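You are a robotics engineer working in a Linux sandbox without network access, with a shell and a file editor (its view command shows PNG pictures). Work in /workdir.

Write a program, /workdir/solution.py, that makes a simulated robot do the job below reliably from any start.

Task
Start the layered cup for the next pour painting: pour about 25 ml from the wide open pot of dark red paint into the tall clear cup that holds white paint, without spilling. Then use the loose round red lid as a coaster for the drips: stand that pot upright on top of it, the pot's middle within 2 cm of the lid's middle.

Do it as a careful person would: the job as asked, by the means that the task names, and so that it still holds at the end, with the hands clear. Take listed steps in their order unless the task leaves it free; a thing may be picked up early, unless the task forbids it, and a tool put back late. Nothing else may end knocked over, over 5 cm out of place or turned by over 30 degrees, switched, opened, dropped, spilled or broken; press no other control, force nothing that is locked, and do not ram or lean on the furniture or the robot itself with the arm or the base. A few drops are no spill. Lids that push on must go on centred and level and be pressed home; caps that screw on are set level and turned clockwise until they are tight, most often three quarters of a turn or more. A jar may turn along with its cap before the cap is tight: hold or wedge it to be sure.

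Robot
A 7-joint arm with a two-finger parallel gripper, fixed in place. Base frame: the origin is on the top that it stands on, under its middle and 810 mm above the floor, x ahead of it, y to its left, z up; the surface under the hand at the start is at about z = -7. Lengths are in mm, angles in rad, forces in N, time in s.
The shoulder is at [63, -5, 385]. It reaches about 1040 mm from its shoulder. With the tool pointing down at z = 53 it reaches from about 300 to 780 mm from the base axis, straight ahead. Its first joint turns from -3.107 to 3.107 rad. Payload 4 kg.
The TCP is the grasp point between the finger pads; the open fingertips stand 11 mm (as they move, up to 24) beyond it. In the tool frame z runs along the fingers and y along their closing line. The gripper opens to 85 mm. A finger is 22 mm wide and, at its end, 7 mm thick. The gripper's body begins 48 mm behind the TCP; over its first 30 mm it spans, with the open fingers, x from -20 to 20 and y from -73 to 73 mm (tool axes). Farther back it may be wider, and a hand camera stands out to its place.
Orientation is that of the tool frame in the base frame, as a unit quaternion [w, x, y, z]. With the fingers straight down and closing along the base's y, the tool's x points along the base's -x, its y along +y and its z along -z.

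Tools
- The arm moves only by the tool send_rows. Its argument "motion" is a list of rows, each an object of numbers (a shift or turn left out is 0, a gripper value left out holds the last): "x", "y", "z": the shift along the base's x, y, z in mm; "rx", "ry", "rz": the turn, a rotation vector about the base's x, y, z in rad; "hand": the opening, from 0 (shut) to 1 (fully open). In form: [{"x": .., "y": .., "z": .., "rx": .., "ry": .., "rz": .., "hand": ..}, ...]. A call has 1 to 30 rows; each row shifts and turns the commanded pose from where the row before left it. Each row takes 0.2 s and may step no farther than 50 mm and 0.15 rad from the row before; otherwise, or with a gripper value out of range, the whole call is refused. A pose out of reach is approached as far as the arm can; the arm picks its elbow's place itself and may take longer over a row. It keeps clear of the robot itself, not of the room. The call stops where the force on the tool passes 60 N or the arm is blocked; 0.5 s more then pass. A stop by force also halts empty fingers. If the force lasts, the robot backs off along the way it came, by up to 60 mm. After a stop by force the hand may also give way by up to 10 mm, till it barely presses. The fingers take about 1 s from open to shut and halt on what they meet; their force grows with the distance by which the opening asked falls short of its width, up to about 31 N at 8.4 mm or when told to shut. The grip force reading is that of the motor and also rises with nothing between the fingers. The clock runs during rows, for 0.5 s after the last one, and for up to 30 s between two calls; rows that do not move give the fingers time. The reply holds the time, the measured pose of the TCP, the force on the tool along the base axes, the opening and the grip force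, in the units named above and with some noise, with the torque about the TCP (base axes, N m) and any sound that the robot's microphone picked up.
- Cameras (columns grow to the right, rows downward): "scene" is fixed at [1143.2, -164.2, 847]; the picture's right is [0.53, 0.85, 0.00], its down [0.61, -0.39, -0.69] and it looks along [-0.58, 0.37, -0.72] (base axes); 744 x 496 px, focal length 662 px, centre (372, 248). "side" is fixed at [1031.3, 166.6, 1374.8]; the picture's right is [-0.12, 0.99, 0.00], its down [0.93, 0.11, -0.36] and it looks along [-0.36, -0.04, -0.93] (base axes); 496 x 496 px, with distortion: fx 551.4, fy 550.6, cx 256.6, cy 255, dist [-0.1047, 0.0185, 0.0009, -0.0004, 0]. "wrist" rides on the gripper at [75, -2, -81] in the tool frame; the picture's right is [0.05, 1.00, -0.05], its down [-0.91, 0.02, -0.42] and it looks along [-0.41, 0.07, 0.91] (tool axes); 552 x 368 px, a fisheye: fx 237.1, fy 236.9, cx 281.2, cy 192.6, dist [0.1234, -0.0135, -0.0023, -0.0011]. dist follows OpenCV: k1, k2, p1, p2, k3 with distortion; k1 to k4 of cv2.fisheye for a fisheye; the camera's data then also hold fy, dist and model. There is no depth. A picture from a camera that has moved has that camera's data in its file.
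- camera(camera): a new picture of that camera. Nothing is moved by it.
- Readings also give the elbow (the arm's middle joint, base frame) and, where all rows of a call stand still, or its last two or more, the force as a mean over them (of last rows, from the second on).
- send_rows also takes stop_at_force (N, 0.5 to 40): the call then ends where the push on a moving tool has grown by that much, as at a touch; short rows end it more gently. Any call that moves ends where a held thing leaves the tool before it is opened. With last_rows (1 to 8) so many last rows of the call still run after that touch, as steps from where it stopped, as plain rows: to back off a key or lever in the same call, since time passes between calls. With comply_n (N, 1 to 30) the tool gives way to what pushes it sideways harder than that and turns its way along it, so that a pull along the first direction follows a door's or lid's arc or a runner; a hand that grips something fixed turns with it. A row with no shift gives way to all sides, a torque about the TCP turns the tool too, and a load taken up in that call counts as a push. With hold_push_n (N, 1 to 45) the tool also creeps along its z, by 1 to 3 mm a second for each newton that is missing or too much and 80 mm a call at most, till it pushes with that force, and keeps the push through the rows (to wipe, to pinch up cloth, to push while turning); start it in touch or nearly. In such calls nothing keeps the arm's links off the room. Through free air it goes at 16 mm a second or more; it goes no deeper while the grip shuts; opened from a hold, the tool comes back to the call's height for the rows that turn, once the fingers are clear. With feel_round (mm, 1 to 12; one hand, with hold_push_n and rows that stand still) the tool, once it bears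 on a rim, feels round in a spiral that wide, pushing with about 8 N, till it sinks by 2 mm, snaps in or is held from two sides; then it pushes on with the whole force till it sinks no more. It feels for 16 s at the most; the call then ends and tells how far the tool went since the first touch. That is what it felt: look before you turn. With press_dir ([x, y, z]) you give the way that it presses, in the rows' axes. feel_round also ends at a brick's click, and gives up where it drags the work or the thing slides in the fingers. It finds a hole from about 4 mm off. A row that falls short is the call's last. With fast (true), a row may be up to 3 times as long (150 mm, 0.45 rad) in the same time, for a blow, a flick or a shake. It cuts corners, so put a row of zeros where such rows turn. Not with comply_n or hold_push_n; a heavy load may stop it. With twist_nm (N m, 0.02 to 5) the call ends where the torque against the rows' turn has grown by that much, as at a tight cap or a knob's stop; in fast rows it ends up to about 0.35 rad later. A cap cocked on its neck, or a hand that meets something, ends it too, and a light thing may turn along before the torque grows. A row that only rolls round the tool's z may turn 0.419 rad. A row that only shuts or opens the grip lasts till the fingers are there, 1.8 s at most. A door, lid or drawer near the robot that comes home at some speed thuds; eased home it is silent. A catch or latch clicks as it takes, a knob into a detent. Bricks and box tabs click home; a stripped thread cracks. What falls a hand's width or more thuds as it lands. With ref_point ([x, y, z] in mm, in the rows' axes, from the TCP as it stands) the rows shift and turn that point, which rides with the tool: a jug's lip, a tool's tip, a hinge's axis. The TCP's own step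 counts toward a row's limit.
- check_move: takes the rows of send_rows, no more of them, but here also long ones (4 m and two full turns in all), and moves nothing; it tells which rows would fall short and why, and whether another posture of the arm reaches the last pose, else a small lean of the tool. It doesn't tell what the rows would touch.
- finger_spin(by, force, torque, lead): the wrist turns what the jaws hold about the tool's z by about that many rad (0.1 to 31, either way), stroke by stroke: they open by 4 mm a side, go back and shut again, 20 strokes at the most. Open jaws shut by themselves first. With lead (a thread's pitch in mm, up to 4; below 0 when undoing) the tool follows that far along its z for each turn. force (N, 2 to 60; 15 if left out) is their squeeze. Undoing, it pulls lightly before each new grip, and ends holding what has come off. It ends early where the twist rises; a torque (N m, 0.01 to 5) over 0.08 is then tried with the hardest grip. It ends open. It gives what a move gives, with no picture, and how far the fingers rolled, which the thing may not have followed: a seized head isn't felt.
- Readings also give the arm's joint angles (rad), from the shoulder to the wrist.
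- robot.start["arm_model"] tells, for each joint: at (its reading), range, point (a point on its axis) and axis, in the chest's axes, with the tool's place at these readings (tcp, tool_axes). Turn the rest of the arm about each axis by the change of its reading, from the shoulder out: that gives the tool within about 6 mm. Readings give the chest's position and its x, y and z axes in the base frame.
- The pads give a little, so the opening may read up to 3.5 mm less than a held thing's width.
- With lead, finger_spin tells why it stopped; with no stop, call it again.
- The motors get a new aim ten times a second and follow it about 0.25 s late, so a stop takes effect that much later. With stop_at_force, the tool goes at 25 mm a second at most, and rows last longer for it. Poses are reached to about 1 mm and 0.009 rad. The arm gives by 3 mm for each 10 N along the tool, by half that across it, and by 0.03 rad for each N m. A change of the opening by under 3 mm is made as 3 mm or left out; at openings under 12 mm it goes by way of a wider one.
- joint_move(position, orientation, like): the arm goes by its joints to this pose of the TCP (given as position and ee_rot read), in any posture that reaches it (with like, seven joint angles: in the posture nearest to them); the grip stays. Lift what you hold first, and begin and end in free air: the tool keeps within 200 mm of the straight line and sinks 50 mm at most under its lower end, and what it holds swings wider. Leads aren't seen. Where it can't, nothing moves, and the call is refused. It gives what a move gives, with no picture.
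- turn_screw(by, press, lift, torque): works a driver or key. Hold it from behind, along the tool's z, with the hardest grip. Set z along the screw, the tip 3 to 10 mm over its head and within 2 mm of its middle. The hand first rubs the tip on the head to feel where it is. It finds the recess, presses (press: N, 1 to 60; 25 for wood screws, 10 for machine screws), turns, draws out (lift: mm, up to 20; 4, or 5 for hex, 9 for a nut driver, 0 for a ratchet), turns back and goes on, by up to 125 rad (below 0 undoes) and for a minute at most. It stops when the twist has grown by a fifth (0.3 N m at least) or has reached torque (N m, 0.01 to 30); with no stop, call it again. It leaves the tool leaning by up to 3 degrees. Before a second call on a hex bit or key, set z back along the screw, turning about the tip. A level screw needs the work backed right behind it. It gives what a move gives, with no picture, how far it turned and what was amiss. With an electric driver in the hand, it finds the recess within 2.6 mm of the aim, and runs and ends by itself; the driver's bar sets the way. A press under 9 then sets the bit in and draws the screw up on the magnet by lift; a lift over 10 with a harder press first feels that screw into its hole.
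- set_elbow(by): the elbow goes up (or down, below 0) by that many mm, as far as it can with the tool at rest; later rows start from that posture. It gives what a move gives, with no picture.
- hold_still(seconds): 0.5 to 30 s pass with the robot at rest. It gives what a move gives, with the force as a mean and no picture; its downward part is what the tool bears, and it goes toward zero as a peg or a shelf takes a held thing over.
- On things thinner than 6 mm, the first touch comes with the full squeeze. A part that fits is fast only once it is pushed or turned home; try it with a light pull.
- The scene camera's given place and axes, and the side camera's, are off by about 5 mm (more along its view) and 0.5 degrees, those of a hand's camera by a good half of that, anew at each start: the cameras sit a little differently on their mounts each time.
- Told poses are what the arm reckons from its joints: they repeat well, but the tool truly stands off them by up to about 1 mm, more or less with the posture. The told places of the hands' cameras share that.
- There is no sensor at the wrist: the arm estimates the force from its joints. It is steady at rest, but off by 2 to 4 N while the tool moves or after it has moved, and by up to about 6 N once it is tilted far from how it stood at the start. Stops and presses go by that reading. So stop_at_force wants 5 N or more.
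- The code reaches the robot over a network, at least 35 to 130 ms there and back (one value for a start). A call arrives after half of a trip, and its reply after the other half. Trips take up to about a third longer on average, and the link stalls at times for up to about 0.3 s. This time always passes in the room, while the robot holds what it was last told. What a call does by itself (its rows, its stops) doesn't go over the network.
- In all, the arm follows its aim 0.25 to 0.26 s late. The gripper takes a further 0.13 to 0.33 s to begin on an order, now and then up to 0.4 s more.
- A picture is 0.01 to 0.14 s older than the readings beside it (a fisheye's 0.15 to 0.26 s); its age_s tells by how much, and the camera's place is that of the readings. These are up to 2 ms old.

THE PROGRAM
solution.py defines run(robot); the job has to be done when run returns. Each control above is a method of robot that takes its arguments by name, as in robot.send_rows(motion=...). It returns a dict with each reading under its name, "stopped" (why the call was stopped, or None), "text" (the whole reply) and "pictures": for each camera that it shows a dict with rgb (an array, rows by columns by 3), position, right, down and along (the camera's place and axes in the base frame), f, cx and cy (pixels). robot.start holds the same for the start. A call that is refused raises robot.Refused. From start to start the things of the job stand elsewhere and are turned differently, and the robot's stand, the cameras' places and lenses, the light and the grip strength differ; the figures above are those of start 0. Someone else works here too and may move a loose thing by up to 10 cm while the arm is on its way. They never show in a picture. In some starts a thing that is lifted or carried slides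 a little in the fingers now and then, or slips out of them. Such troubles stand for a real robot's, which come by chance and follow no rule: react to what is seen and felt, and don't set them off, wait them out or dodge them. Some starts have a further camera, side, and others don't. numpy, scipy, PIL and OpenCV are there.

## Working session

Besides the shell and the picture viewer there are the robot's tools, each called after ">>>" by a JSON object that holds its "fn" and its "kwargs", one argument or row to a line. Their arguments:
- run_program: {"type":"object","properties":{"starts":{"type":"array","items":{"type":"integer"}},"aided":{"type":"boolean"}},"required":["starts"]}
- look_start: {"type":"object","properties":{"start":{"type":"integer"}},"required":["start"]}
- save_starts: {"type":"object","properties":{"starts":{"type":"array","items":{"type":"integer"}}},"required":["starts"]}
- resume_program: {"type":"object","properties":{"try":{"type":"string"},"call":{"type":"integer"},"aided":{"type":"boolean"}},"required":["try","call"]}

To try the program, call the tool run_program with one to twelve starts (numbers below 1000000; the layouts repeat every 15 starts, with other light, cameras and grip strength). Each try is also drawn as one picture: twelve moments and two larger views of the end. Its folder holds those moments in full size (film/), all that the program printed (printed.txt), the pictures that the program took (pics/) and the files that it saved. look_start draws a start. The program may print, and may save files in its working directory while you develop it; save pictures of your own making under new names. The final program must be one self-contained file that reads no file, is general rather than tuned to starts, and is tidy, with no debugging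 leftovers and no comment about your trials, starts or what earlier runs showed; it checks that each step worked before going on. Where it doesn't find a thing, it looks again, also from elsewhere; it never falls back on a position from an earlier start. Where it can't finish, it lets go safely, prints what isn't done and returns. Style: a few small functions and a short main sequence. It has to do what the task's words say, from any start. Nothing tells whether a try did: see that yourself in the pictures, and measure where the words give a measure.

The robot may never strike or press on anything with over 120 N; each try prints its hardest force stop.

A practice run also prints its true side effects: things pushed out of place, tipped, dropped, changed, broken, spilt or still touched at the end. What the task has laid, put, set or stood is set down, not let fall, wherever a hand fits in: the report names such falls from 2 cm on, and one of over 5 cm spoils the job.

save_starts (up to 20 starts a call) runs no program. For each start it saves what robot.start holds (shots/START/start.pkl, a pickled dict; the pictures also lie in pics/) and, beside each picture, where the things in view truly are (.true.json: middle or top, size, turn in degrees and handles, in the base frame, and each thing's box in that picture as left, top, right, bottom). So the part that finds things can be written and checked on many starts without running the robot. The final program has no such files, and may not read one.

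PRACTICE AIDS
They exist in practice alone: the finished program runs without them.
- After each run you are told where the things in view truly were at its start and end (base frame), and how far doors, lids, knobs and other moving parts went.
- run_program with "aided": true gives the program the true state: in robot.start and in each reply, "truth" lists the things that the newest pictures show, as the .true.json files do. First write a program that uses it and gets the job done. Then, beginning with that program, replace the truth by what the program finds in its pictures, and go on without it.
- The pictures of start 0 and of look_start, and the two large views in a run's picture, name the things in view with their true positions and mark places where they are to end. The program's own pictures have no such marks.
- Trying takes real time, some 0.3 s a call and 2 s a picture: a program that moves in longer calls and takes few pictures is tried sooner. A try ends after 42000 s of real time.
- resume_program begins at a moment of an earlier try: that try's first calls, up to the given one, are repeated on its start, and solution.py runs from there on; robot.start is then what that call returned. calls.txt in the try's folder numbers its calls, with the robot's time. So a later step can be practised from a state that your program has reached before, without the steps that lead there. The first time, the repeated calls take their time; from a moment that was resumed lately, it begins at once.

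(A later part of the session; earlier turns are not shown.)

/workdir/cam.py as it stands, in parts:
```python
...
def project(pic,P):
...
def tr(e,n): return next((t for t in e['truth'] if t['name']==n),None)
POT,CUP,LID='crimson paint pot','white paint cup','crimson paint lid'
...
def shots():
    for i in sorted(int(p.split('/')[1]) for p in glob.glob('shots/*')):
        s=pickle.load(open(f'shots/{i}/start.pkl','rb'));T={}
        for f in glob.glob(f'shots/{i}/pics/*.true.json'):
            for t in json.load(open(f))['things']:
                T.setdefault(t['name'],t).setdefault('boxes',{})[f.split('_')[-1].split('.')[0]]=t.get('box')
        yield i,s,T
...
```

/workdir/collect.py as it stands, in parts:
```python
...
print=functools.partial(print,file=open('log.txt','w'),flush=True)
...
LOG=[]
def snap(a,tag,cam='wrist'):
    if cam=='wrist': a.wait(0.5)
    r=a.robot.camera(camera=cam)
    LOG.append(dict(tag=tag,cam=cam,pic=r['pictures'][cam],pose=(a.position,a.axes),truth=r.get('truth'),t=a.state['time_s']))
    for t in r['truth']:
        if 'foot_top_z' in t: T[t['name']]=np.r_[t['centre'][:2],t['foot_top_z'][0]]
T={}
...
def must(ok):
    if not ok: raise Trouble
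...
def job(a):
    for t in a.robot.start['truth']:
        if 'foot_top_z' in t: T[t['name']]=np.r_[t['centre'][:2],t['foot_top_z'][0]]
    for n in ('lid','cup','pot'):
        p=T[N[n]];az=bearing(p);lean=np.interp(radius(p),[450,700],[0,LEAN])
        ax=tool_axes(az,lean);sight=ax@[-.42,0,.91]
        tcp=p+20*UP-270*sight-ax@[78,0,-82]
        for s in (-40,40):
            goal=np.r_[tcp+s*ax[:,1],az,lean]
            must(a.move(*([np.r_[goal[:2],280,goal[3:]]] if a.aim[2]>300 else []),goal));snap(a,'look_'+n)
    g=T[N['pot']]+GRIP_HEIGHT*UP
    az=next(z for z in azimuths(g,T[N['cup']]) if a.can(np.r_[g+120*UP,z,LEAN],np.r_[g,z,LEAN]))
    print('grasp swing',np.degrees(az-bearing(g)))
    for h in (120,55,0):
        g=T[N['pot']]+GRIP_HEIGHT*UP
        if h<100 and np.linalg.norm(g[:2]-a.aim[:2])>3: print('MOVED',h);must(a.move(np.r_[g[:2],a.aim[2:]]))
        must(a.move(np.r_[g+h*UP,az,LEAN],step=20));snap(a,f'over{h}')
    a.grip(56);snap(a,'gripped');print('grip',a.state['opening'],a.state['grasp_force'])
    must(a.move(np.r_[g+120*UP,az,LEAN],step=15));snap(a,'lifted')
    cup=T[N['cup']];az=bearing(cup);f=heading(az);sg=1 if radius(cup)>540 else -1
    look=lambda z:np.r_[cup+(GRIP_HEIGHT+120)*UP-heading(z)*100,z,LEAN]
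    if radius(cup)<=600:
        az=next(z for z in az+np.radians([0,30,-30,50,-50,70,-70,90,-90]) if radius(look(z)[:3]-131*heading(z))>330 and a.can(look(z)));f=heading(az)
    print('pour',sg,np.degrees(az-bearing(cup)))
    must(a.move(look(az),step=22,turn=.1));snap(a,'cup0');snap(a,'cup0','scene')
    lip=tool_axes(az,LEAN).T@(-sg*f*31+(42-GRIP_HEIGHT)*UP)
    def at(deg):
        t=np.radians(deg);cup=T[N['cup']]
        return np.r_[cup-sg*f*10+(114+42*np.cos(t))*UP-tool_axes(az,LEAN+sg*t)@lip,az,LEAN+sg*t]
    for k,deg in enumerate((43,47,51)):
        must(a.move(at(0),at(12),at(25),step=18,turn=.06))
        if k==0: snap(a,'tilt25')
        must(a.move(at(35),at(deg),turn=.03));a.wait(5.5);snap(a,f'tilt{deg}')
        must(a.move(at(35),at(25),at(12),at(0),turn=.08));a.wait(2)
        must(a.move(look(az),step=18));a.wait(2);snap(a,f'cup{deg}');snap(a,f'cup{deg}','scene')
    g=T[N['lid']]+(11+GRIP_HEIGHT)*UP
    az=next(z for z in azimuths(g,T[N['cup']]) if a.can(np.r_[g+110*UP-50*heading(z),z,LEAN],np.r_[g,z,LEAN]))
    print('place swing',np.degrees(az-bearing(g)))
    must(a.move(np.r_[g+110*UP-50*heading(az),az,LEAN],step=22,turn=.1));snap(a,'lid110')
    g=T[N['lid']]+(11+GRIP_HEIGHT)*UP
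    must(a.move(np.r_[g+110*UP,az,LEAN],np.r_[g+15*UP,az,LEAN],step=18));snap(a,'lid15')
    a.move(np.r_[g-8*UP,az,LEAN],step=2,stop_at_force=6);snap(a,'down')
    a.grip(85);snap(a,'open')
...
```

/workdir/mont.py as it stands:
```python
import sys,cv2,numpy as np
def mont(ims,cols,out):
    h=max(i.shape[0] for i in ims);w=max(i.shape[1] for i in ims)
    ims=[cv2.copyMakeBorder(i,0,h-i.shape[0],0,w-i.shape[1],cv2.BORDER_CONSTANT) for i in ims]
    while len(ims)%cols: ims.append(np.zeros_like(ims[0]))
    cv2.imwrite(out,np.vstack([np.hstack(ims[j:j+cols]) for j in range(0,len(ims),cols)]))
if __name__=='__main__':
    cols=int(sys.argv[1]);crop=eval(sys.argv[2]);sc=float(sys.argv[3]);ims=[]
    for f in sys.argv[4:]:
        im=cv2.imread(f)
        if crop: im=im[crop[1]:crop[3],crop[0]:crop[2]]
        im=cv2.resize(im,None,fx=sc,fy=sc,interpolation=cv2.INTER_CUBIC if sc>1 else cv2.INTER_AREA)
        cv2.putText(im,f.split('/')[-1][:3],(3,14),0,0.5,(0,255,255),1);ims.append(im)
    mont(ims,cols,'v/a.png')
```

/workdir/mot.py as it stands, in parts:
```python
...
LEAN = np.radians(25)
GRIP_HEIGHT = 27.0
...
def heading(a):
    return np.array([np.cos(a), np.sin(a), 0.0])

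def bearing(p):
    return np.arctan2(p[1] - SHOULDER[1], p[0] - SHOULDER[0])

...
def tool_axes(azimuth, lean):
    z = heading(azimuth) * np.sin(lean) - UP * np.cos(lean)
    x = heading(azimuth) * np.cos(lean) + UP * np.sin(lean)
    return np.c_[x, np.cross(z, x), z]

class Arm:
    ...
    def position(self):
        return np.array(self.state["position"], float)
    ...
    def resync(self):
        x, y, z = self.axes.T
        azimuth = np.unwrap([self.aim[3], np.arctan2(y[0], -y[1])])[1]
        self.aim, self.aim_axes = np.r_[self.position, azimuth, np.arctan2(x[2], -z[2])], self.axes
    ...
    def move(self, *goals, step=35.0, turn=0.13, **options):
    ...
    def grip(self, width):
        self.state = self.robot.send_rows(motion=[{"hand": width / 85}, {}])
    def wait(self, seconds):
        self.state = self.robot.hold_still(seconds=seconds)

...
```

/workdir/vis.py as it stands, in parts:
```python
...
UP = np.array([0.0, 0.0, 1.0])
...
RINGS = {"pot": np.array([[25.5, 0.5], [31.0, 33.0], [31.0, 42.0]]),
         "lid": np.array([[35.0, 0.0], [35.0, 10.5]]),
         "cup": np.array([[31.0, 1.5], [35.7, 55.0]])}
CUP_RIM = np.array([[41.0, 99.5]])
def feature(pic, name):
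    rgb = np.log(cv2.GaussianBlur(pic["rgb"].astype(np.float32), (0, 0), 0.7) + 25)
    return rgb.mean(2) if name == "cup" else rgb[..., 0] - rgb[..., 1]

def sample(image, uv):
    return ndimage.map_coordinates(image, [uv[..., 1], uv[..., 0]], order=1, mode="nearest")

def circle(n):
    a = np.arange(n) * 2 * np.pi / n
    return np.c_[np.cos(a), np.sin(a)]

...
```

>>> {"fn": "run_program", "kwargs": {
  "starts": [0,16,3,4,12,14],
  "aided": true
}}

```text
start 0: the program ran to its end; ended at 50 s after 42 calls; force stops 0; side effects: pot crimson is still touched; picture: runs/010_start0/film.png
truly, at the start (base frame, mm): crimson paint pot middle [709.0, -25.0, 11.0], turned -7.0 degrees; white paint cup middle [903.0, 205.0, 40.0], turned 23.0 degrees; crimson paint lid middle [370.0, 92.0, -4.0], turned -20.0 degrees; blower switch middle [302.0, 314.0, 47.0], turned to 8.0 degrees (shut 8.0, open -8.0); battery pack middle [321.0, 232.0, 22.0], turned 21.0 degrees; mini blower middle [343.0, 283.0, 24.0], turned 21.0 degrees; wet painted panel middle [334.0, 463.0, 7.0], turned -29.0 degrees
truly, at the end (base frame, mm): crimson paint pot middle [902.0, 205.0, 125.0], turned 9.0 degrees; white paint cup middle [903.0, 205.0, 40.0], turned 23.0 degrees; crimson paint lid middle [370.0, 92.0, -4.0], turned -20.0 degrees; mixing cup middle [845.0, 424.0, 33.0], turned 71.0 degrees; kitchen scale middle [1085.0, 345.0, -1.0], turned 4.0 degrees; kitchen scale tare button middle [1146.0, 262.0, 9.0], slid to -0.0 (shut 0.0, open 2.0); thin white paint pot middle [735.0, 400.0, 16.0], turned 134.0 degrees; thin white paint lid middle [735.0, 400.0, -4.0], turned 134.0 degrees; magenta paint pot middle [717.0, 464.0, 16.0], turned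 -62.0 degrees; stir stick middle [1008.0, 528.0, 70.0], turned 37.0 degrees; magenta paint lid middle [717.0, 464.0, -4.0], turned -62.0 degrees; mixing cup middle [850.0, 540.0, 33.0], turned 18.0 degrees; sponge middle [1241.0, 341.0, 6.0]; stir stick middle [1049.0, 559.0, 70.0], turned 37.0 degrees; stick holder middle [1055.0, 551.0, 13.0], turned 37.0 degrees; gold paint pot middle [720.0, 543.0, 17.0], turned -76.0 degrees
truly, parts that move: blower switch turns from 8 (shut) to -8 (open) degrees: 8 at the start, 8 to 8 on the way, 8 at the end; blower impeller turns from 0 (shut) to 360 (open) degrees: -0 at the start, -0 to -0 on the way, -0 at the end; kitchen scale tare button slides from 0 (shut) to 2 (open) mm: -0 at the start, -0 to -0 on the way, -0 at the end

start 16: the program ran to its end; ended at 150 s after 94 calls; force stops 0; side effects: none; picture: runs/010_start16/film.png
truly, at the start (base frame, mm): crimson paint pot middle [447.0, -288.0, 15.0], turned -37.0 degrees; white paint cup middle [689.0, -480.0, 44.0], turned -62.0 degrees; crimson paint lid middle [279.0, -197.0, -1.0], turned 11.0 degrees; blower switch middle [345.0, 22.0, 51.0], turned to 8.0 degrees (shut 8.0, open -8.0); mini blower middle [360.0, -27.0, 28.0], turned -14.0 degrees; wet painted panel middle [491.0, 57.0, 11.0], turned -62.0 degrees; battery pack middle [313.0, -55.0, 26.0], turned -14.0 degrees
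truly, at the end (base frame, mm): crimson paint pot middle [281.0, -201.0, 26.0], turned -162.0 degrees; white paint cup middle [689.0, -480.0, 44.0], turned -62.0 degrees; crimson paint lid middle [279.0, -197.0, -1.0], turned 11.0 degrees; battery pack middle [313.0, -55.0, 26.0], turned -14.0 degrees; mini blower middle [360.0, -27.0, 28.0], turned -14.0 degrees; blower switch middle [345.0, 22.0, 51.0], turned to 8.0 degrees (shut 8.0, open -8.0); wet painted panel middle [491.0, 57.0, 11.0], turned -62.0 degrees
truly, parts that move: blower switch turns from 8 (shut) to -8 (open) degrees: 8 at the start, 8 to 8 on the way, 8 at the end; blower impeller turns from 0 (shut) to 360 (open) degrees: -0 at the start, -0 to -0 on the way, -0 at the end; kitchen scale tare button slides from 0 (shut) to 2 (open) mm: -0 at the start, -0 to -0 on the way, -0 at the end

start 3: the program ran to its end; ended at 37 s after 35 calls; force stops 0; side effects: none; picture: runs/010_start3/film.png
truly, at the start (base frame, mm): crimson paint pot middle [443.0, 419.0, 13.0], turned -4.0 degrees; white paint cup middle [401.0, 280.0, 41.0], turned 50.0 degrees; crimson paint lid middle [569.0, 528.0, -3.0], turned -117.0 degrees
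truly, at the end (base frame, mm): crimson paint pot middle [439.0, 409.0, 13.0], turned -8.0 degrees; white paint cup middle [401.0, 280.0, 41.0], turned 50.0 degrees; crimson paint lid middle [569.0, 528.0, -3.0], turned -117.0 degrees; battery pack middle [726.0, 479.0, 24.0], turned -80.0 degrees; blower impeller middle [770.0, 479.0, 50.0], turned to -0.0 degrees (shut 0.0, open 360.0); mini blower middle [771.0, 448.0, 25.0], turned -80.0 degrees; blower switch middle [809.0, 481.0, 49.0], turned to 8.0 degrees (shut 8.0, open -8.0); thin white paint pot middle [487.0, 33.0, 17.0], turned -6.0 degrees; thin white paint lid middle [487.0, 33.0, -3.0], turned -6.0 degrees; magenta paint pot middle [543.0, -3.0, 17.0], turned 158.0 degrees; magenta paint lid middle [543.0, -3.0, -3.0], turned 158.0 degrees
truly, parts that move: blower impeller turns from 0 (shut) to 360 (open) degrees: -0 at the start, -0 to -0 on the way, -0 at the end; blower switch turns from 8 (shut) to -8 (open) degrees: 8 at the start, 8 to 8 on the way, 8 at the end

start 4: the program ran to its end; ended at 145 s after 94 calls; force stops 0; side effects: none; picture: runs/010_start4/film.png
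truly, at the start (base frame, mm): crimson paint pot middle [385.0, 308.0, 19.0], turned -13.0 degrees; white paint cup middle [181.0, 207.0, 47.0], turned -135.0 degrees; crimson paint lid middle [627.0, 486.0, 3.0], turned 172.0 degrees
truly, at the end (base frame, mm): crimson paint pot middle [628.0, 483.0, 29.0], turned -63.0 degrees; white paint cup middle [181.0, 207.0, 47.0], turned -135.0 degrees; crimson paint lid middle [627.0, 486.0, 3.0], turned 172.0 degrees; battery pack middle [732.0, 382.0, 30.0], turned -107.0 degrees; blower impeller middle [771.0, 362.0, 56.0], turned to -0.0 degrees (shut 0.0, open 360.0); mini blower middle [758.0, 334.0, 31.0], turned -107.0 degrees; blower switch middle [807.0, 346.0, 55.0], turned to 8.0 degrees (shut 8.0, open -8.0); wet painted panel middle [881.0, 207.0, 14.0], turned -153.0 degrees
truly, parts that move: blower impeller turns from 0 (shut) to 360 (open) degrees: -0 at the start, -0 to -0 on the way, -0 at the end; blower switch turns from 8 (shut) to -8 (open) degrees: 8 at the start, 8 to 8 on the way, 8 at the end; kitchen scale tare button slides from 0 (shut) to 2 (open) mm: -0 at the start, -0 to -0 on the way, -0 at the end

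start 12: the program ran to its end; ended at 147 s after 94 calls; force stops 0; side effects: none; picture: runs/010_start12/film.png
truly, at the start (base frame, mm): crimson paint pot middle [567.0, -82.0, 14.0], turned -179.0 degrees; white paint cup middle [350.0, 62.0, 43.0], turned 88.0 degrees; crimson paint lid middle [866.0, -27.0, -1.0], turned -153.0 degrees
truly, at the end (base frame, mm): crimson paint pot middle [865.0, -28.0, 25.0], turned -172.0 degrees; white paint cup middle [350.0, 62.0, 43.0], turned 88.0 degrees; crimson paint lid middle [867.0, -27.0, -1.0], turned -153.0 degrees; blower impeller middle [953.0, -194.0, 52.0], turned to -0.0 degrees (shut 0.0, open 360.0); battery pack middle [909.0, -197.0, 26.0], turned -75.0 degrees; blower switch middle [992.0, -187.0, 50.0], turned to 8.0 degrees (shut 8.0, open -8.0); mini blower middle [957.0, -224.0, 27.0], turned -75.0 degrees; wet painted panel middle [817.0, -415.0, 10.0], turned 126.0 degrees
truly, parts that move: blower impeller turns from 0 (shut) to 360 (open) degrees: -0 at the start, -0 to -0 on the way, -0 at the end; blower switch turns from 8 (shut) to -8 (open) degrees: 8 at the start, 8 to 8 on the way, 8 at the end; kitchen scale tare button slides from 0 (shut) to 2 (open) mm: -0 at the start, -0 to -0 on the way, -0 at the end

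start 14: the program ran to its end; ended at 139 s after 94 calls; force stops 0; side effects: none; picture: runs/010_start14/film.png
truly, at the start (base frame, mm): crimson paint pot middle [403.0, 391.0, 13.0], turned -44.0 degrees; white paint cup middle [307.0, 415.0, 42.0], turned 145.0 degrees; crimson paint lid middle [553.0, 551.0, -2.0], turned -167.0 degrees
truly, at the end (base frame, mm): crimson paint pot middle [553.0, 553.0, 24.0], turned -134.0 degrees; white paint cup middle [307.0, 415.0, 42.0], turned 145.0 degrees; crimson paint lid middle [553.0, 550.0, -3.0], turned -167.0 degrees; blower impeller middle [737.0, 481.0, 50.0], turned to -0.0 degrees (shut 0.0, open 360.0); battery pack middle [713.0, 444.0, 24.0], turned -23.0 degrees; blower switch middle [757.0, 515.0, 49.0], turned to 8.0 degrees (shut 8.0, open -8.0); mini blower middle [764.0, 465.0, 26.0], turned -23.0 degrees; wet painted panel middle [797.0, 310.0, 9.0], turned -166.0 degrees
truly, parts that move: blower impeller turns from 0 (shut) to 360 (open) degrees: -0 at the start, -0 to -0 on the way, -0 at the end; blower switch turns from 8 (shut) to -8 (open) degrees: 8 at the start, 8 to 8 on the way, 8 at the end
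```

```bash
cd /workdir; for s in 0 16 3 4 12 14; do echo == $s; grep -E '^(grasp|grip|pour|place|MOVED|   cannot)' runs/010_start$s/log.txt | cut -c1-150 | tr '\n' ';'; echo; grep -B2 TROUBLE runs/010_start$s/log.txt | cut -c1-260; done; grep move runs/010_start16/log.txt | sed -n '1p;3p;9p;12p;24p;25p' | cut -c1-150; python3 - <<'E'
from cam import *;from mont import mont
L=pickle.load(open('runs/010_start4/log.pkl','rb'))+pickle.load(open('runs/010_start3/log.pkl','rb'))[-2:]
ims=[]
for e in L:
    if e['cam']=='wrist':
        im=cv2.resize(e['pic']['rgb'][:,70:490,::-1],None,fx=.57,fy=.57,interpolation=cv2.INTER_AREA);cv2.putText(im,e['tag'],(3,14),0,.5,(0,255,255));ims.append(im)
mont(ims[1:],6,'v/a.png')
E
```

```text
== 0
grasp swing 0.0;grip 62.9 18.2;pour 1 0.0;grasp_force: 18.3;
  move [805.83 181.37 137.     0.24   0.44] err [0.8 1.1 1.6] [0.346, 1.082, 0.251, 1.056, -0.365, 0.604, 0.223] 581.0 62.9 44.5 
  move [926.74 210.77 141.57   0.24   0.87] err [-24.4  -5.3  -8.2] [0.257, 1.497, 0.571, 0.07, -0.576, 1.141, 0.021] 412.1 62.9 48.9 
TROUBLE time_s: 48.9
== 16
grasp swing 0.0;grip 62.0 24.7;pour 1 0.0;place swing -119.99999999999999;
== 3
grasp swing -59.99999999999999;grip 63.2 26.4;grasp_force: 0.1;
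grip 63.2 26.4
  move [443.   419.   138.    -0.22   0.44] err [ -0.7   0.1 -33.8] [1.564, 1.103, 0.911, 1.637, -0.691, 0.593, -0.731] 569.9 53.3 35.4 stopped in row 8: the held thing left the tool; the commanded pose is now the measured one
TROUBLE time_s: 35.4
== 4
grasp swing 45.00000000000001;grip 61.9 51.1;pour -1 89.99999999999999;place swing 0.0;
== 12
grasp swing 0.0;grip 63.3 54.4;pour -1 90.0;place swing 0.0;
== 14
grasp swing 90.0;grip 62.4 16.4;pour -1 50.00000000000001;place swing 0.0;
  move [ 332.07 -190.94  177.7    -0.73    0.  ] err [-0.9 -0.6 -1.9] [2.011, -0.524, 2.546, 2.215, 0.555, 0.552, -0.62] 751.0 85.2 8.2 
  move [ 683.77 -425.69  177.32   -0.65    0.44] err [ 0.4 -0.6 -1.2] [2.283, -1.052, 2.609, 1.11, 0.723, 0.7, -0.463] 596.2 85.2 15.5 
  move [ 447.   -288.     21.     -0.64    0.44] err [ 0.7 -1.4 -0.9] [1.744, -1.433, 2.096, 2.173, 2.267, 1.056, -1.677] 447.9 85.2 34.6 
  move [ 708.42 -494.82  145.57   -0.65    0.87] err [ 0.6 -1.2 -1.3] [1.962, -1.395, 2.042, 1.36, 2.234, 0.677, -1.358] 463.9 62.0 51.1 
  move [ 326.55 -181.53  142.     -2.83    0.44] err [-1.  -3.9  2.3] [2.344, -0.728, 2.637, 2.037, 0.735, 0.901, -3.061] 701.1 61.6 136.0 
  move [ 279.   -197.     47.     -2.83    0.44] err [-1.4 -4.2  1.5] [2.536, -0.89, 3.06, 2.149, 0.806, 0.476, -3.061] 650.1 61.6 139.8 
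```

View /workdir/v/a.png

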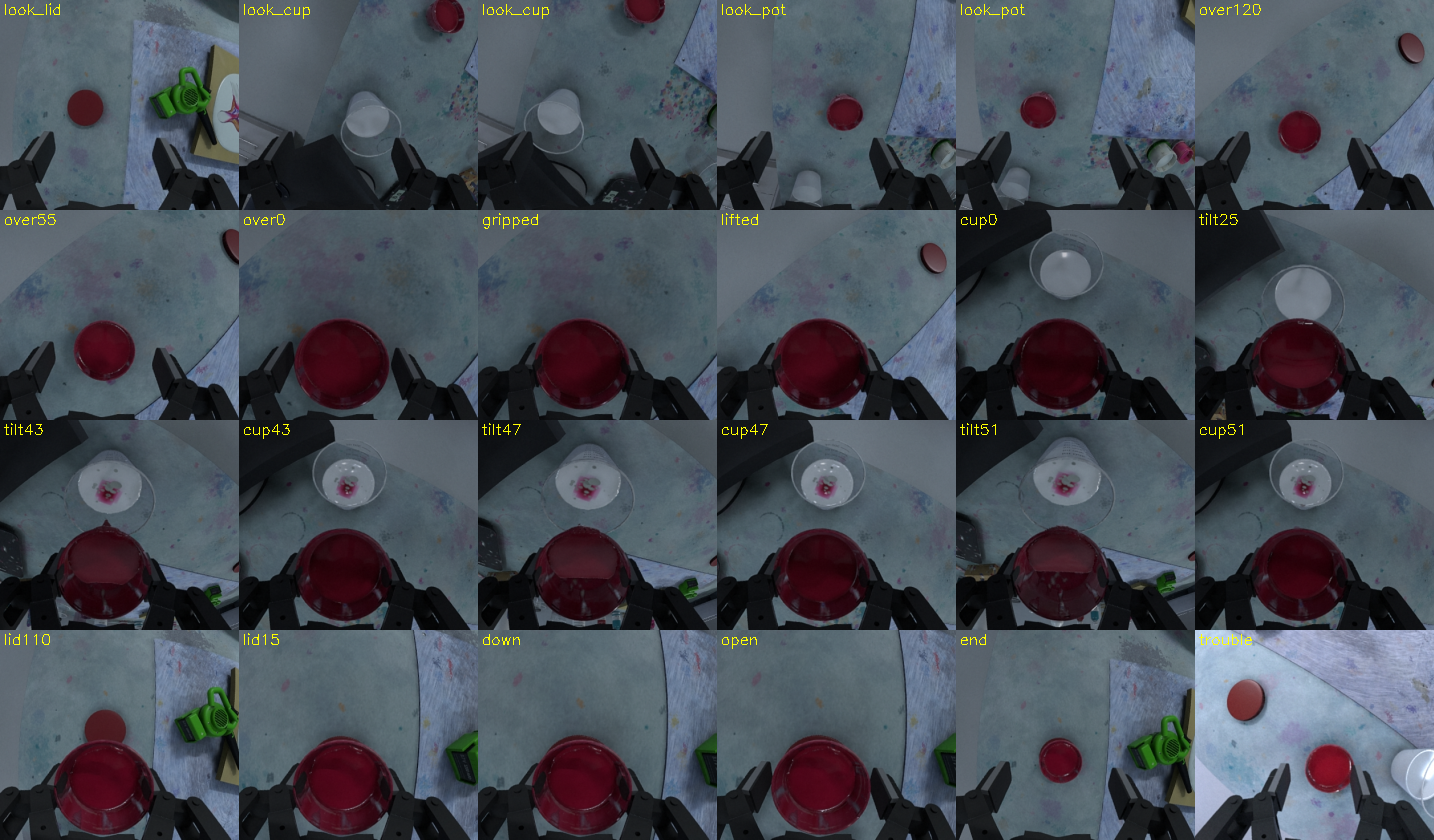

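```bash
cd /workdir; cat >> vis.py <<'E'

def outline(pic, foot, axes, rings, normals):
    """Ring number and unit direction (body frame) of the outline's point for each image normal."""
    ways = np.c_[circle(240), np.zeros(240)]
    body = (rings[:, None, :1] * ways + rings[:, None, 1:] * UP).reshape(-1, 3)
    pick = (project(pic, foot + body @ axes.T) @ normals.T).argmax(0)
    return pick // 240, ways[pick % 240]

def find_edges(image, points, normals, reach, ridge=False):
    steps = np.arange(-reach - 3, reach + 3.01, 0.25)
    profile = sample(image, points[:, None] + steps[:, None] * normals[:, None])
    answer = -ndimage.gaussian_filter1d(profile, 3, axis=1, order=2 if ridge else 1)[:, 12:-12] * (24 if ridge else 4)
    steps = steps[12:-12]
    best = (answer * (1 - 0.4 * (steps / reach) ** 2 if reach > 3 else 1)).argmax(1)
    strength = answer[np.arange(len(best)), best] * (abs(steps[best]) < reach)
    return points + steps[best, None] * normals, np.clip(strength / 0.015, 0, 1)

def fit(pics, name, model, start, give, reaches=(10, 5, 2.5, 2.5), dbg=None):
    """model(params) -> foot, axes, [(rings, ridge)]"""
    normals, start = circle(90), np.array(start, float)
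    images, params = [feature(p, name) for p in pics], start
    for reach in reaches:
        marks = []
        def place(params, pic, part, ring, way):
            foot, axes, parts = model(params)
            r = parts[part][ring]
            return project(pic, foot + (r[:, :1] * way + r[:, 1:] * UP) @ axes.T)
        foot, axes, parts = model(params)
        for pic, image in zip(pics, images):
            for part, rings in enumerate(parts):
                key = (pic, part, *outline(pic, foot, axes, rings, normals))
                marks.append((key, *find_edges(image, place(params, *key), normals, reach, part > 0)))
        def misses(params):
            return np.array([((place(params, *k) - e) * normals).sum(1) for k, e, w in marks])
        weights = np.array([w for _, _, w in marks])
        params = optimize.least_squares(lambda p: np.r_[(misses(p) * weights).ravel(), (p - start) / give], params,
                                        loss="cauchy", f_scale=reach / 6, x_scale=give).x
    m = misses(params)
    if dbg is not None: dbg += [(k[0], place(params, *k), e, w) for k, e, w in marks]
    return params, (weights * (abs(m) < 1.0)).mean(1)

def locate(pics, name, foot, **k):
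    def model(p):
        if name == "cup":
            return p[:3], np.eye(3), [np.array([[31.0, 1.5], [31 + 0.085 * p[4], p[4]]]) * p[3], CUP_RIM * p[3]]
        return p[:3], np.eye(3), [RINGS[name] * p[3]]
    return fit(pics, name, model, [*foot, 1, 55], np.array([50, 50, 50, .2, 20]), **k)
E
cat >> cam.py <<'E'
def logs(pat):
    for f in sorted(glob.glob(f'runs/{pat}/log.pkl')): yield f.split('/')[1],pickle.load(open(f,'rb'))
def get(L,tag,cam='wrist'): return [e for e in L if e['tag']==tag and e['cam']==cam]
E
cat > t4.py <<'E'
from cam import *;from vis import *;import sys
for r,L in logs(sys.argv[1]):
    for n,N in (('pot',POT),('lid',LID),('cup',CUP)):
        es=get(L,'look_'+n);f=foot(tr(es[-1],N))
        p,q=locate([e['pic'] for e in es],n,f)
        print(r,n,p[:3]-f,p[3:].round(3).tolist(),q)
    es=get(L,'over120')+get(L,'over55')+get(L,'over0');f=foot(tr(es[-1],POT))
    p,q=locate([e['pic'] for e in es],'pot',f);print('      over',p[:3]-f,p[3].round(3),q)
E
python3 t4.py '010*'
```

```text
010_start0 pot [-3.19 -0.39 -5.35] [1.013, 55.0] [0.78 0.92]
010_start0 lid [-3.41 -0.96  0.87] [0.983, 55.0] [1.   0.99]
010_start0 cup [-3.51 -0.85 -5.17] [1.025, 57.294] [1. 1. 1. 1.]
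      over [-2.35 -0.38 -0.68] 1.004 [0.9  0.86 0.89]
010_start12 pot [-0.42  3.39  1.54] [1.001, 55.0] [0.92 0.86]
010_start12 lid [-0.72  3.08  1.29] [0.994, 55.0] [1. 1.]
010_start12 cup [-1.06  2.01  0.12] [1.022, 56.534] [0.78 0.94 0.91 0.8 ]
      over [-0.59  2.33  2.58] 1.013 [0.78 0.84 0.82]
010_start14 pot [ 2.54  0.99 -2.13] [1.011, 55.0] [0.81 0.9 ]
010_start14 lid [ 3.16  0.61 -0.47] [0.996, 55.0] [1. 1.]
010_start14 cup [ 2.1   0.54 -3.23] [1.025, 56.549] [0.96 0.97 0.96 0.92]
      over [-0.79  3.02  1.44] 1.007 [0.96 0.84 0.88]
010_start16 pot [-0.12  3.    0.06] [0.978, 55.0] [0.79 0.91]
010_start16 lid [-0.15  3.41 -0.12] [0.984, 55.0] [1. 1.]
010_start16 cup [ 0.56  2.71 -4.89] [1.025, 56.965] [1.   1.   1.   0.99]
      over [ 0.25  2.04 -2.06] 1.01 [0.9  0.86 0.9 ]
010_start3 pot [-3.8  -1.38 -5.13] [1.012, 55.0] [0.8  0.77]
010_start3 lid [-4.14  0.25 -4.65] [0.994, 55.0] [1. 1.]
010_start3 cup [-3.96 -0.46 -4.24] [1.018, 57.013] [0.9  0.96 0.91 0.88]
      over [-0.69  1.49 -3.91] 1.017 [0.94 0.86 0.88]
010_start4 pot [ 4.05 -1.9  -0.54] [1.01, 55.0] [0.83 0.82]
010_start4 lid [ 3.78 -2.34  0.78] [0.997, 55.0] [1. 1.]
010_start4 cup [ 3.77 -0.83 -1.91] [1.021, 56.924] [0.92 0.9  0.93 0.89]
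      over [4.03 1.93 1.64] 1.013 [1.   0.89 0.93]
```

```bash
cd /workdir; python3 - <<'E'
s=open('collect.py').read()
a=s.index("    g=T[N['pot']]+GRIP_HEIGHT*UP\n    az=next");b=s.index("    cup=T[N['cup']];az=bearing")
blk=s[a:b].replace("    must(a.move(np.r_[g+120*UP,az,LEAN],step=15));snap(a,'lifted')\n","    if a.move(np.r_[g+120*UP,az,LEAN],step=15): snap(a,'lifted');break\n    print('SLIP');a.grip(85);a.move(np.r_[g+120*UP,az,LEAN]);a.wait(1);snap(a,'slip')\n    for e in LOG:\n        if e['tag'][:4] in('over','grip'): e['tag']='x'+e['tag']\n")
blk=blk.replace("np.r_[g+h*UP,az,LEAN]","np.r_[g+h*UP+2.5*heading(az),az,LEAN]").replace(">3: print",">5: print")
s=s[:a]+"    for _ in range(3):\n"+''.join('    '+l for l in blk.splitlines(True))+s[b:]
s=s.replace("at(0),at(12),at(25),step","pre,at(20),at(25),step").replace("at(25),at(12),at(0),turn=.08));a.wait(2)","at(25),at(20),turn=.08));a.wait(3)").replace("must(a.move(look(az),step=18));a.wait(2)","must(a.move(pre,look(az),step=18,turn=.08));a.wait(4)")
s=s.replace("    for k,deg in enumerate((43,47,51)):","    pre=look(az)+[0,0,6,0,sg*.3]\n    for k,deg in enumerate((40,44,49)):")
s=s.replace("    for n in ('lid','cup','pot'):\n","""    if a.state['joint angles'][1]<0:
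        az=bearing(a.position);q=np.roll(Rotation.from_matrix(tool_axes(az,0)).as_quat(),1)
        a.state=a.robot.joint_move(position=a.position.tolist(),orientation=q.tolist(),like=[az,.4,0,1.5,0,1.3,0]);a.aim[3]=az;a.resync();print('JM',a.state['joint angles'],a.state['time_s'])
    for n in ('lid','cup','pot'):
""")
open('collect.py','w').write(s)
E
cat mot.py collect.py > solution.py
```

```text
(no output)
```

>>> {"fn": "run_program", "kwargs": {
  "starts": [0,16,3,2,5,6,10,11,13],
  "aided": true
}}

```text
start 0: the program ran to its end; ended at 157 s after 93 calls; force stops 0; side effects: none; picture: runs/011_start0/film.png
truly, at the start (base frame, mm): crimson paint pot middle [709.0, -25.0, 11.0], turned -7.0 degrees; white paint cup middle [903.0, 205.0, 40.0], turned 23.0 degrees; crimson paint lid middle [370.0, 92.0, -4.0], turned -20.0 degrees; blower switch middle [302.0, 314.0, 47.0], turned to 8.0 degrees (shut 8.0, open -8.0); battery pack middle [321.0, 232.0, 22.0], turned 21.0 degrees; mini blower middle [343.0, 283.0, 24.0], turned 21.0 degrees; wet painted panel middle [334.0, 463.0, 7.0], turned -29.0 degrees
truly, at the end (base frame, mm): crimson paint pot middle [374.0, 107.0, 22.0], turned -87.0 degrees; white paint cup middle [903.0, 205.0, 40.0], turned 23.0 degrees; crimson paint lid middle [370.0, 92.0, -4.0], turned -20.0 degrees; battery pack middle [321.0, 232.0, 22.0], turned 21.0 degrees; mini blower middle [343.0, 283.0, 24.0], turned 21.0 degrees; wet painted panel middle [334.0, 463.0, 7.0], turned -29.0 degrees
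truly, parts that move: blower switch turns from 8 (shut) to -8 (open) degrees: 8 at the start, 8 to 8 on the way, 8 at the end; blower impeller turns from 0 (shut) to 360 (open) degrees: -0 at the start, -0 to -0 on the way, -0 at the end; kitchen scale tare button slides from 0 (shut) to 2 (open) mm: -0 at the start, -0 to -0 on the way, -0 at the end

start 16: the program ran to its end; ended at 151 s after 85 calls; force stops 0; side effects: base cup was pushed out of place; pot crimson is still touched; picture: runs/011_start16/film.png
truly, at the start (base frame, mm): crimson paint pot middle [447.0, -288.0, 15.0], turned -37.0 degrees; white paint cup middle [689.0, -480.0, 44.0], turned -62.0 degrees; crimson paint lid middle [279.0, -197.0, -1.0], turned 11.0 degrees; blower switch middle [345.0, 22.0, 51.0], turned to 8.0 degrees (shut 8.0, open -8.0); mini blower middle [360.0, -27.0, 28.0], turned -14.0 degrees; wet painted panel middle [491.0, 57.0, 11.0], turned -62.0 degrees; battery pack middle [313.0, -55.0, 26.0], turned -14.0 degrees
truly, at the end (base frame, mm): crimson paint pot middle [294.0, -190.0, 28.0], turned -160.0 degrees; white paint cup middle [762.0, -561.0, 44.0], turned -91.0 degrees; crimson paint lid middle [279.0, -199.0, -1.0], turned 11.0 degrees; battery pack middle [313.0, -55.0, 26.0], turned -14.0 degrees; mini blower middle [360.0, -27.0, 28.0], turned -14.0 degrees; blower switch middle [345.0, 22.0, 51.0], turned to 8.0 degrees (shut 8.0, open -8.0); wet painted panel middle [491.0, 57.0, 11.0], turned -62.0 degrees
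truly, parts that move: blower switch turns from 8 (shut) to -8 (open) degrees: 8 at the start, 8 to 8 on the way, 8 at the end; blower impeller turns from 0 (shut) to 360 (open) degrees: -0 at the start, -0 to -0 on the way, -0 at the end; kitchen scale tare button slides from 0 (shut) to 2 (open) mm: -0 at the start, -0 to -0 on the way, -0 at the end

start 3: the program ran to its end; ended at 146 s after 94 calls; force stops 0; side effects: none; picture: runs/011_start3/film.png
truly, at the start (base frame, mm): crimson paint pot middle [443.0, 419.0, 13.0], turned -4.0 degrees; white paint cup middle [401.0, 280.0, 41.0], turned 50.0 degrees; crimson paint lid middle [569.0, 528.0, -3.0], turned -117.0 degrees
truly, at the end (base frame, mm): crimson paint pot middle [573.0, 527.0, 23.0], turned 41.0 degrees; white paint cup middle [401.0, 280.0, 41.0], turned 50.0 degrees; crimson paint lid middle [568.0, 527.0, -3.0], turned -117.0 degrees; battery pack middle [726.0, 479.0, 24.0], turned -80.0 degrees; blower impeller middle [770.0, 479.0, 50.0], turned to -0.0 degrees (shut 0.0, open 360.0); mini blower middle [771.0, 448.0, 25.0], turned -80.0 degrees; blower switch middle [809.0, 481.0, 49.0], turned to 8.0 degrees (shut 8.0, open -8.0); wet painted panel middle [842.0, 220.0, 8.0], turned -89.0 degrees
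truly, parts that move: blower impeller turns from 0 (shut) to 360 (open) degrees: -0 at the start, -0 to -0 on the way, -0 at the end; blower switch turns from 8 (shut) to -8 (open) degrees: 8 at the start, 8 to 8 on the way, 8 at the end; kitchen scale tare button slides from 0 (shut) to 2 (open) mm: -0 at the start, -0 to -0 on the way, -0 at the end

start 2: the program ran to its end; ended at 162 s after 93 calls; force stops 0; side effects: none; picture: runs/011_start2/film.png
truly, at the start (base frame, mm): crimson paint pot middle [431.0, -91.0, 17.0], turned -100.0 degrees; white paint cup middle [673.0, -67.0, 46.0], turned -99.0 degrees; crimson paint lid middle [361.0, -7.0, 1.0], turned -42.0 degrees
truly, at the end (base frame, mm): crimson paint pot middle [362.0, -4.0, 28.0], turned -124.0 degrees; white paint cup middle [673.0, -67.0, 46.0], turned -99.0 degrees; crimson paint lid middle [361.0, -7.0, 1.0], turned -42.0 degrees; blower impeller middle [374.0, 164.0, 54.0], turned to -0.0 degrees (shut 0.0, open 360.0); battery pack middle [412.0, 142.0, 28.0], turned 69.0 degrees; mini blower middle [389.0, 192.0, 29.0], turned 69.0 degrees; blower switch middle [339.0, 182.0, 53.0], turned to 8.0 degrees (shut 8.0, open -8.0); wet painted panel middle [411.0, 397.0, 13.0], turned 35.0 degrees
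truly, parts that move: blower impeller turns from 0 (shut) to 360 (open) degrees: -0 at the start, -0 to -0 on the way, -0 at the end; blower switch turns from 8 (shut) to -8 (open) degrees: 8 at the start, 8 to 8 on the way, 8 at the end

start 5: the program ran to its end; ended at 150 s after 94 calls; force stops 0; side effects: none; picture: runs/011_start5/film.png
truly, at the start (base frame, mm): crimson paint pot middle [618.0, 12.0, 19.0], turned 50.0 degrees; white paint cup middle [334.0, 75.0, 48.0], turned -50.0 degrees; crimson paint lid middle [854.0, -54.0, 4.0], turned -135.0 degrees
truly, at the end (base frame, mm): crimson paint pot middle [849.0, -53.0, 30.0], turned 47.0 degrees; white paint cup middle [334.0, 75.0, 48.0], turned -50.0 degrees; crimson paint lid middle [855.0, -55.0, 4.0], turned -135.0 degrees; blower impeller middle [917.0, -220.0, 57.0], turned to -0.0 degrees (shut 0.0, open 360.0); battery pack middle [873.0, -215.0, 30.0], turned -86.0 degrees; mini blower middle [915.0, -251.0, 32.0], turned -86.0 degrees; blower switch middle [956.0, -222.0, 55.0], turned to 8.0 degrees (shut 8.0, open -8.0); wet painted panel middle [881.0, -395.0, 15.0], turned 167.0 degrees
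truly, parts that move: blower impeller turns from 0 (shut) to 360 (open) degrees: -0 at the start, -0 to -0 on the way, -0 at the end; blower switch turns from 8 (shut) to -8 (open) degrees: 8 at the start, 8 to 8 on the way, 8 at the end

start 6: the program ran to its end; ended at 157 s after 94 calls; force stops 0; side effects: none; picture: runs/011_start6/film.png
truly, at the start (base frame, mm): crimson paint pot middle [693.0, -100.0, 14.0], turned 75.0 degrees; white paint cup middle [818.0, -96.0, 43.0], turned 0.0 degrees; crimson paint lid middle [385.0, 42.0, -2.0], turned -58.0 degrees
truly, at the end (base frame, mm): crimson paint pot middle [382.0, 46.0, 25.0], turned -22.0 degrees; white paint cup middle [818.0, -96.0, 43.0], turned 0.0 degrees; crimson paint lid middle [385.0, 42.0, -2.0], turned -58.0 degrees; battery pack middle [365.0, 229.0, 25.0], turned 42.0 degrees; mini blower middle [367.0, 284.0, 26.0], turned 42.0 degrees; blower switch middle [319.0, 299.0, 50.0], turned to 8.0 degrees (shut 8.0, open -8.0); wet painted panel middle [371.0, 459.0, 10.0], turned 9.0 degrees
truly, parts that move: blower impeller turns from 0 (shut) to 360 (open) degrees: -0 at the start, -0 to -0 on the way, -0 at the end; blower switch turns from 8 (shut) to -8 (open) degrees: 8 at the start, 8 to 8 on the way, 8 at the end; kitchen scale tare button slides from 0 (shut) to 2 (open) mm: -0 at the start, -0 to -0 on the way, -0 at the end

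start 10: the program ran to its end; ended at 170 s after 112 calls; force stops 0; side effects: spilled 4 ml or g; something was spilt; picture: runs/011_start10/film.png
truly, at the start (base frame, mm): crimson paint pot middle [386.0, 278.0, 14.0], turned 35.0 degrees; white paint cup middle [484.0, 429.0, 43.0], turned -127.0 degrees; crimson paint lid middle [229.0, 260.0, -2.0], turned 32.0 degrees; battery pack middle [128.0, 378.0, 25.0], turned 99.0 degrees; blower impeller middle [84.0, 379.0, 51.0], turned to -0.0 degrees (shut 0.0, open 360.0); mini blower middle [84.0, 410.0, 26.0], turned 99.0 degrees; blower switch middle [45.0, 377.0, 50.0], turned to 8.0 degrees (shut 8.0, open -8.0)
truly, at the end (base frame, mm): crimson paint pot middle [223.0, 263.0, 25.0], turned 3.0 degrees; white paint cup middle [502.0, 445.0, 43.0], turned -128.0 degrees; crimson paint lid middle [229.0, 260.0, -2.0], turned 32.0 degrees; battery pack middle [128.0, 378.0, 25.0], turned 99.0 degrees; mini blower middle [84.0, 410.0, 26.0], turned 99.0 degrees; wet painted panel middle [-71.0, 533.0, 10.0], turned 35.0 degrees
truly, parts that move: blower impeller turns from 0 (shut) to 360 (open) degrees: -0 at the start, -0 to -0 on the way, -0 at the end; blower switch turns from 8 (shut) to -8 (open) degrees: 8 at the start, 8 to 8 on the way, 8 at the end

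start 11: the program ran to its end; ended at 157 s after 93 calls; force stops 0; side effects: none; picture: runs/011_start11/film.png
truly, at the start (base frame, mm): crimson paint pot middle [639.0, -47.0, 21.0], turned 73.0 degrees; white paint cup middle [891.0, 73.0, 50.0], turned 125.0 degrees; crimson paint lid middle [373.0, 52.0, 5.0], turned 8.0 degrees; blower impeller middle [337.0, 229.0, 58.0], turned to -0.0 degrees (shut 0.0, open 360.0); battery pack middle [380.0, 224.0, 32.0], turned 94.0 degrees; blower switch middle [297.0, 230.0, 57.0], turned to 8.0 degrees (shut 8.0, open -8.0); mini blower middle [339.0, 259.0, 33.0], turned 94.0 degrees
truly, at the end (base frame, mm): crimson paint pot middle [371.0, 51.0, 32.0], turned -168.0 degrees; white paint cup middle [891.0, 73.0, 50.0], turned 125.0 degrees; crimson paint lid middle [373.0, 52.0, 5.0], turned 8.0 degrees; blower impeller middle [337.0, 229.0, 58.0], turned to -0.0 degrees (shut 0.0, open 360.0); battery pack middle [380.0, 224.0, 32.0], turned 94.0 degrees; blower switch middle [297.0, 230.0, 57.0], turned to 8.0 degrees (shut 8.0, open -8.0); mini blower middle [339.0, 259.0, 33.0], turned 94.0 degrees; wet painted panel middle [318.0, 430.0, 16.0], turned -24.0 degrees
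truly, parts that move: blower impeller turns from 0 (shut) to 360 (open) degrees: -0 at the start, -0 to -0 on the way, -0 at the end; blower switch turns from 8 (shut) to -8 (open) degrees: 8 at the start, 8 to 8 on the way, 8 at the end; kitchen scale tare button slides from 0 (shut) to 2 (open) mm: -0 at the start, -0 to -0 on the way, -0 at the end

start 13: the program ran to its end; ended at 157 s after 93 calls; force stops 0; side effects: none; picture: runs/011_start13/film.png
truly, at the start (base frame, mm): crimson paint pot middle [612.0, -107.0, 16.0], turned -112.0 degrees; white paint cup middle [752.0, 52.0, 45.0], turned 36.0 degrees; crimson paint lid middle [357.0, 33.0, 1.0], turned 13.0 degrees; blower impeller middle [311.0, 227.0, 54.0], turned to -0.0 degrees (shut 0.0, open 360.0); blower switch middle [287.0, 258.0, 52.0], turned to 8.0 degrees (shut 8.0, open -8.0); mini blower middle [336.0, 245.0, 29.0], turned 43.0 degrees; battery pack middle [335.0, 190.0, 27.0], turned 43.0 degrees; wet painted panel middle [289.0, 385.0, 12.0], turned -4.0 degrees
truly, at the end (base frame, mm): crimson paint pot middle [359.0, 36.0, 27.0], turned 144.0 degrees; white paint cup middle [752.0, 52.0, 45.0], turned 36.0 degrees; crimson paint lid middle [357.0, 33.0, 1.0], turned 13.0 degrees; battery pack middle [335.0, 190.0, 27.0], turned 43.0 degrees; blower impeller middle [311.0, 227.0, 54.0], turned to -0.0 degrees (shut 0.0, open 360.0); mini blower middle [336.0, 245.0, 29.0], turned 43.0 degrees; blower switch middle [287.0, 258.0, 52.0], turned to 8.0 degrees (shut 8.0, open -8.0); wet painted panel middle [289.0, 385.0, 12.0], turned -4.0 degrees
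truly, parts that move: blower impeller turns from 0 (shut) to 360 (open) degrees: -0 at the start, -0 to -0 on the way, -0 at the end; blower switch turns from 8 (shut) to -8 (open) degrees: 8 at the start, 8 to 8 on the way, 8 at the end; kitchen scale tare button slides from 0 (shut) to 2 (open) mm: -0 at the start, -0 to -0 on the way, -0 at the end
```

```bash
cd /workdir; cat > t5.py <<'E'
from cam import *;import sys
from mot import tool_axes,LEAN
for r,L in logs(sys.argv[1]):
    out=[];last=None
    for e in L:
        if e['cam']!='wrist' or e['tag'][:4] in('look','over','xove','end'): continue
        t=tr(e,POT);c=tr(e,CUP)
        if not t: continue
        p,R=e['pose'];v=tool_axes(0,LEAN)@R.T@(t['centre']-p)
        lean=np.degrees(np.arctan2(R[2,0],-R[2,2]))
        cur=np.r_[v,t['tilt']-abs(lean-25)]
        if last is None or abs(cur-last).max()>1.9: out.append(f"{e['tag']}@{e['t']:.0f}:{cur.round(0).astype(int).tolist()}");last=cur
    print(r,' '.join(out))
E
python3 t5.py '01[01]*'; for s in 0 16 3 2 5 6 10 11 13; do echo == $s $(grep -E '^(grasp s|grip|pour|place|MOVED|SLIP|JM|   cannot)' runs/011_start$s/log.txt | cut -c1-70 | tr '\n' ';'); grep -B1 TROUBLE runs/011_start$s/log.txt | cut -c1-260; done; grep move runs/011_start16/log.txt | awk '{print $(NF-1)}' | tr '\n' ' '
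```

```text
010_start0 gripped@37:[-1, 0, -8, 0]
010_start12 gripped@37:[-1, 0, -7, 0]
010_start14 gripped@34:[1, 0, -5, 0]
010_start16 gripped@39:[-1, 0, -6, 0] open@147:[-1, 0, -12, -5]
010_start3 gripped@34:[2, 0, -5, 0] trouble@36:[-1, -11, -91, 0]
010_start4 gripped@36:[1, 0, -4, 0] cup43@70:[2, -2, -3, 3] tilt47@86:[2, -1, -3, -1] cup47@97:[2, -1, -3, 3] tilt51@112:[2, -1, -3, -1] cup51@124:[1, -2, -3, 3] lid110@130:[1, 0, 1, 2]
011_start0 gripped@39:[-4, 0, -8, 0] cup0@47:[-4, 0, -9, 3] tilt40@62:[-6, 2, -11, -1] cup40@77:[-5, 2, -10, 5] tilt44@92:[-14, 2, -14, -1] cup44@107:[-14, 2, -14, 6] tilt49@122:[-14, 2, -14, -1] cup49@137:[-13, 1, -14, 6] open@153:[-14, 3, -19, 0]
011_start10 xgripped@34:[-3, 0, -6, 1] slip@41:[0, -6, -126, 0] gripped@53:[-3, 0, -6, 1] lifted@57:[-2, -1, -27, 0] tilt25@66:[-5, -2, -27, -5] cup40@91:[-5, -2, -28, 6] tilt44@105:[-6, -2, -26, -8] cup44@120:[-7, -2, -27, 8] tilt49@135:[-7, -1, -26, -8] cup49@150:[-7, -2, -25, 8] lid110@157:[-7, -1, -22, 5] open@166:[-7, -2, -23, 0]
011_start11 gripped@37:[-1, 0, -5, 0]
011_start13 gripped@36:[-4, -1, -6, 0]
011_start16 gripped@40:[-3, 0, -8, 0] lifted@44:[-1, -2, -29, 13] tilt25@53:[-12, -2, -27, -12] tilt40@63:[-13, -2, -25, -18] cup40@78:[-13, -2, -26, 19] tilt44@93:[-13, -2, -26, -18] cup44@109:[-14, -3, -29, 13] tilt49@124:[-18, -2, -25, -26] cup49@140:[-16, -3, -29, 17] lid110@147:[-16, -2, -29, 15] trouble@151:[-14, -2, -26, 5]
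011_start2 gripped@38:[-2, 0, -7, 0] cup49@141:[-4, -1, -8, 2] open@159:[-3, 0, -9, 0]
011_start3 gripped@34:[-1, 1, -5, 0] cup0@44:[-1, -1, -6, 4] tilt25@48:[-1, -2, -5, -5] cup40@71:[-1, -2, -5, 7] tilt44@85:[0, -3, -5, -9] cup44@99:[-1, -3, -9, 14] tilt49@113:[0, -2, -8, -13] cup49@127:[0, -3, -8, 14] open@142:[3, -3, -14, 0]
011_start5 gripped@36:[-3, 0, -5, 1] cup44@101:[-3, 2, -4, 3] tilt49@115:[-3, 1, -4, 0] cup49@129:[-3, 2, -5, 3] open@147:[-3, 1, -6, 0]
011_start6 gripped@38:[-2, 0, -8, 0] lifted@42:[-3, 0, -12, 0] lid110@142:[-6, -2, -10, 7] open@153:[-5, -4, -13, 0]
== 0 grasp swing 0.0;grip 62.3 18.4;pour 1 0.0;place swing -105.00000000000001;
== 16 JM [-0.185, 0.243, -0.106, 1.627, 0.028, 1.274, -0.024] 7.7;grasp swing 0.0;grip 62.0 22.2;pour 1 0.0;place swing -119.99999999999999;
  move [ 279.   -197.     47.     -2.83    0.44] err [1.8 1.8 7.4] [0.197, 1.14, 0.929, 2.122, -0.878, 0.698, -1.518] 555.9 62.0 149.7 
TROUBLE time_s: 149.7
== 3 grasp swing -59.99999999999999;grip 63.2 26.5;pour -1 50.0;place swing 0.0;
== 2 grasp swing -75.00000000000001;grip 63.3 40.6;pour 1 0.0;place swing -119.99999999999999;
== 5 grasp swing 0.0;grip 62.8 48.7;pour -1 90.0;place swing 0.0;
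== 6 grasp swing 0.0;grip 62.9 37.2;pour 1 0.0;place swing -105.00000000000001;
== 10 grasp swing -59.99999999999999;grip 62.7 76.1;SLIP;grasp swing -59.99999999999999;grip 63.3 76.8;pour 1 0.0;place swing -105.00000000000001;
== 11 grasp swing 0.0;grip 61.6 35.0;pour 1 0.0;place swing 105.00000000000001;
== 13 grasp swing 0.0;grip 62.0 50.8;pour 1 0.0;place swing -119.99999999999999;
85.2 85.2 85.2 85.2 85.2 85.2 85.2 85.2 85.2 62.0 62.0 62.0 62.0 62.0 62.0 62.0 62.0 62.0 62.0 62.0 62.0 62.0 61.6 61.6 62.0 
```

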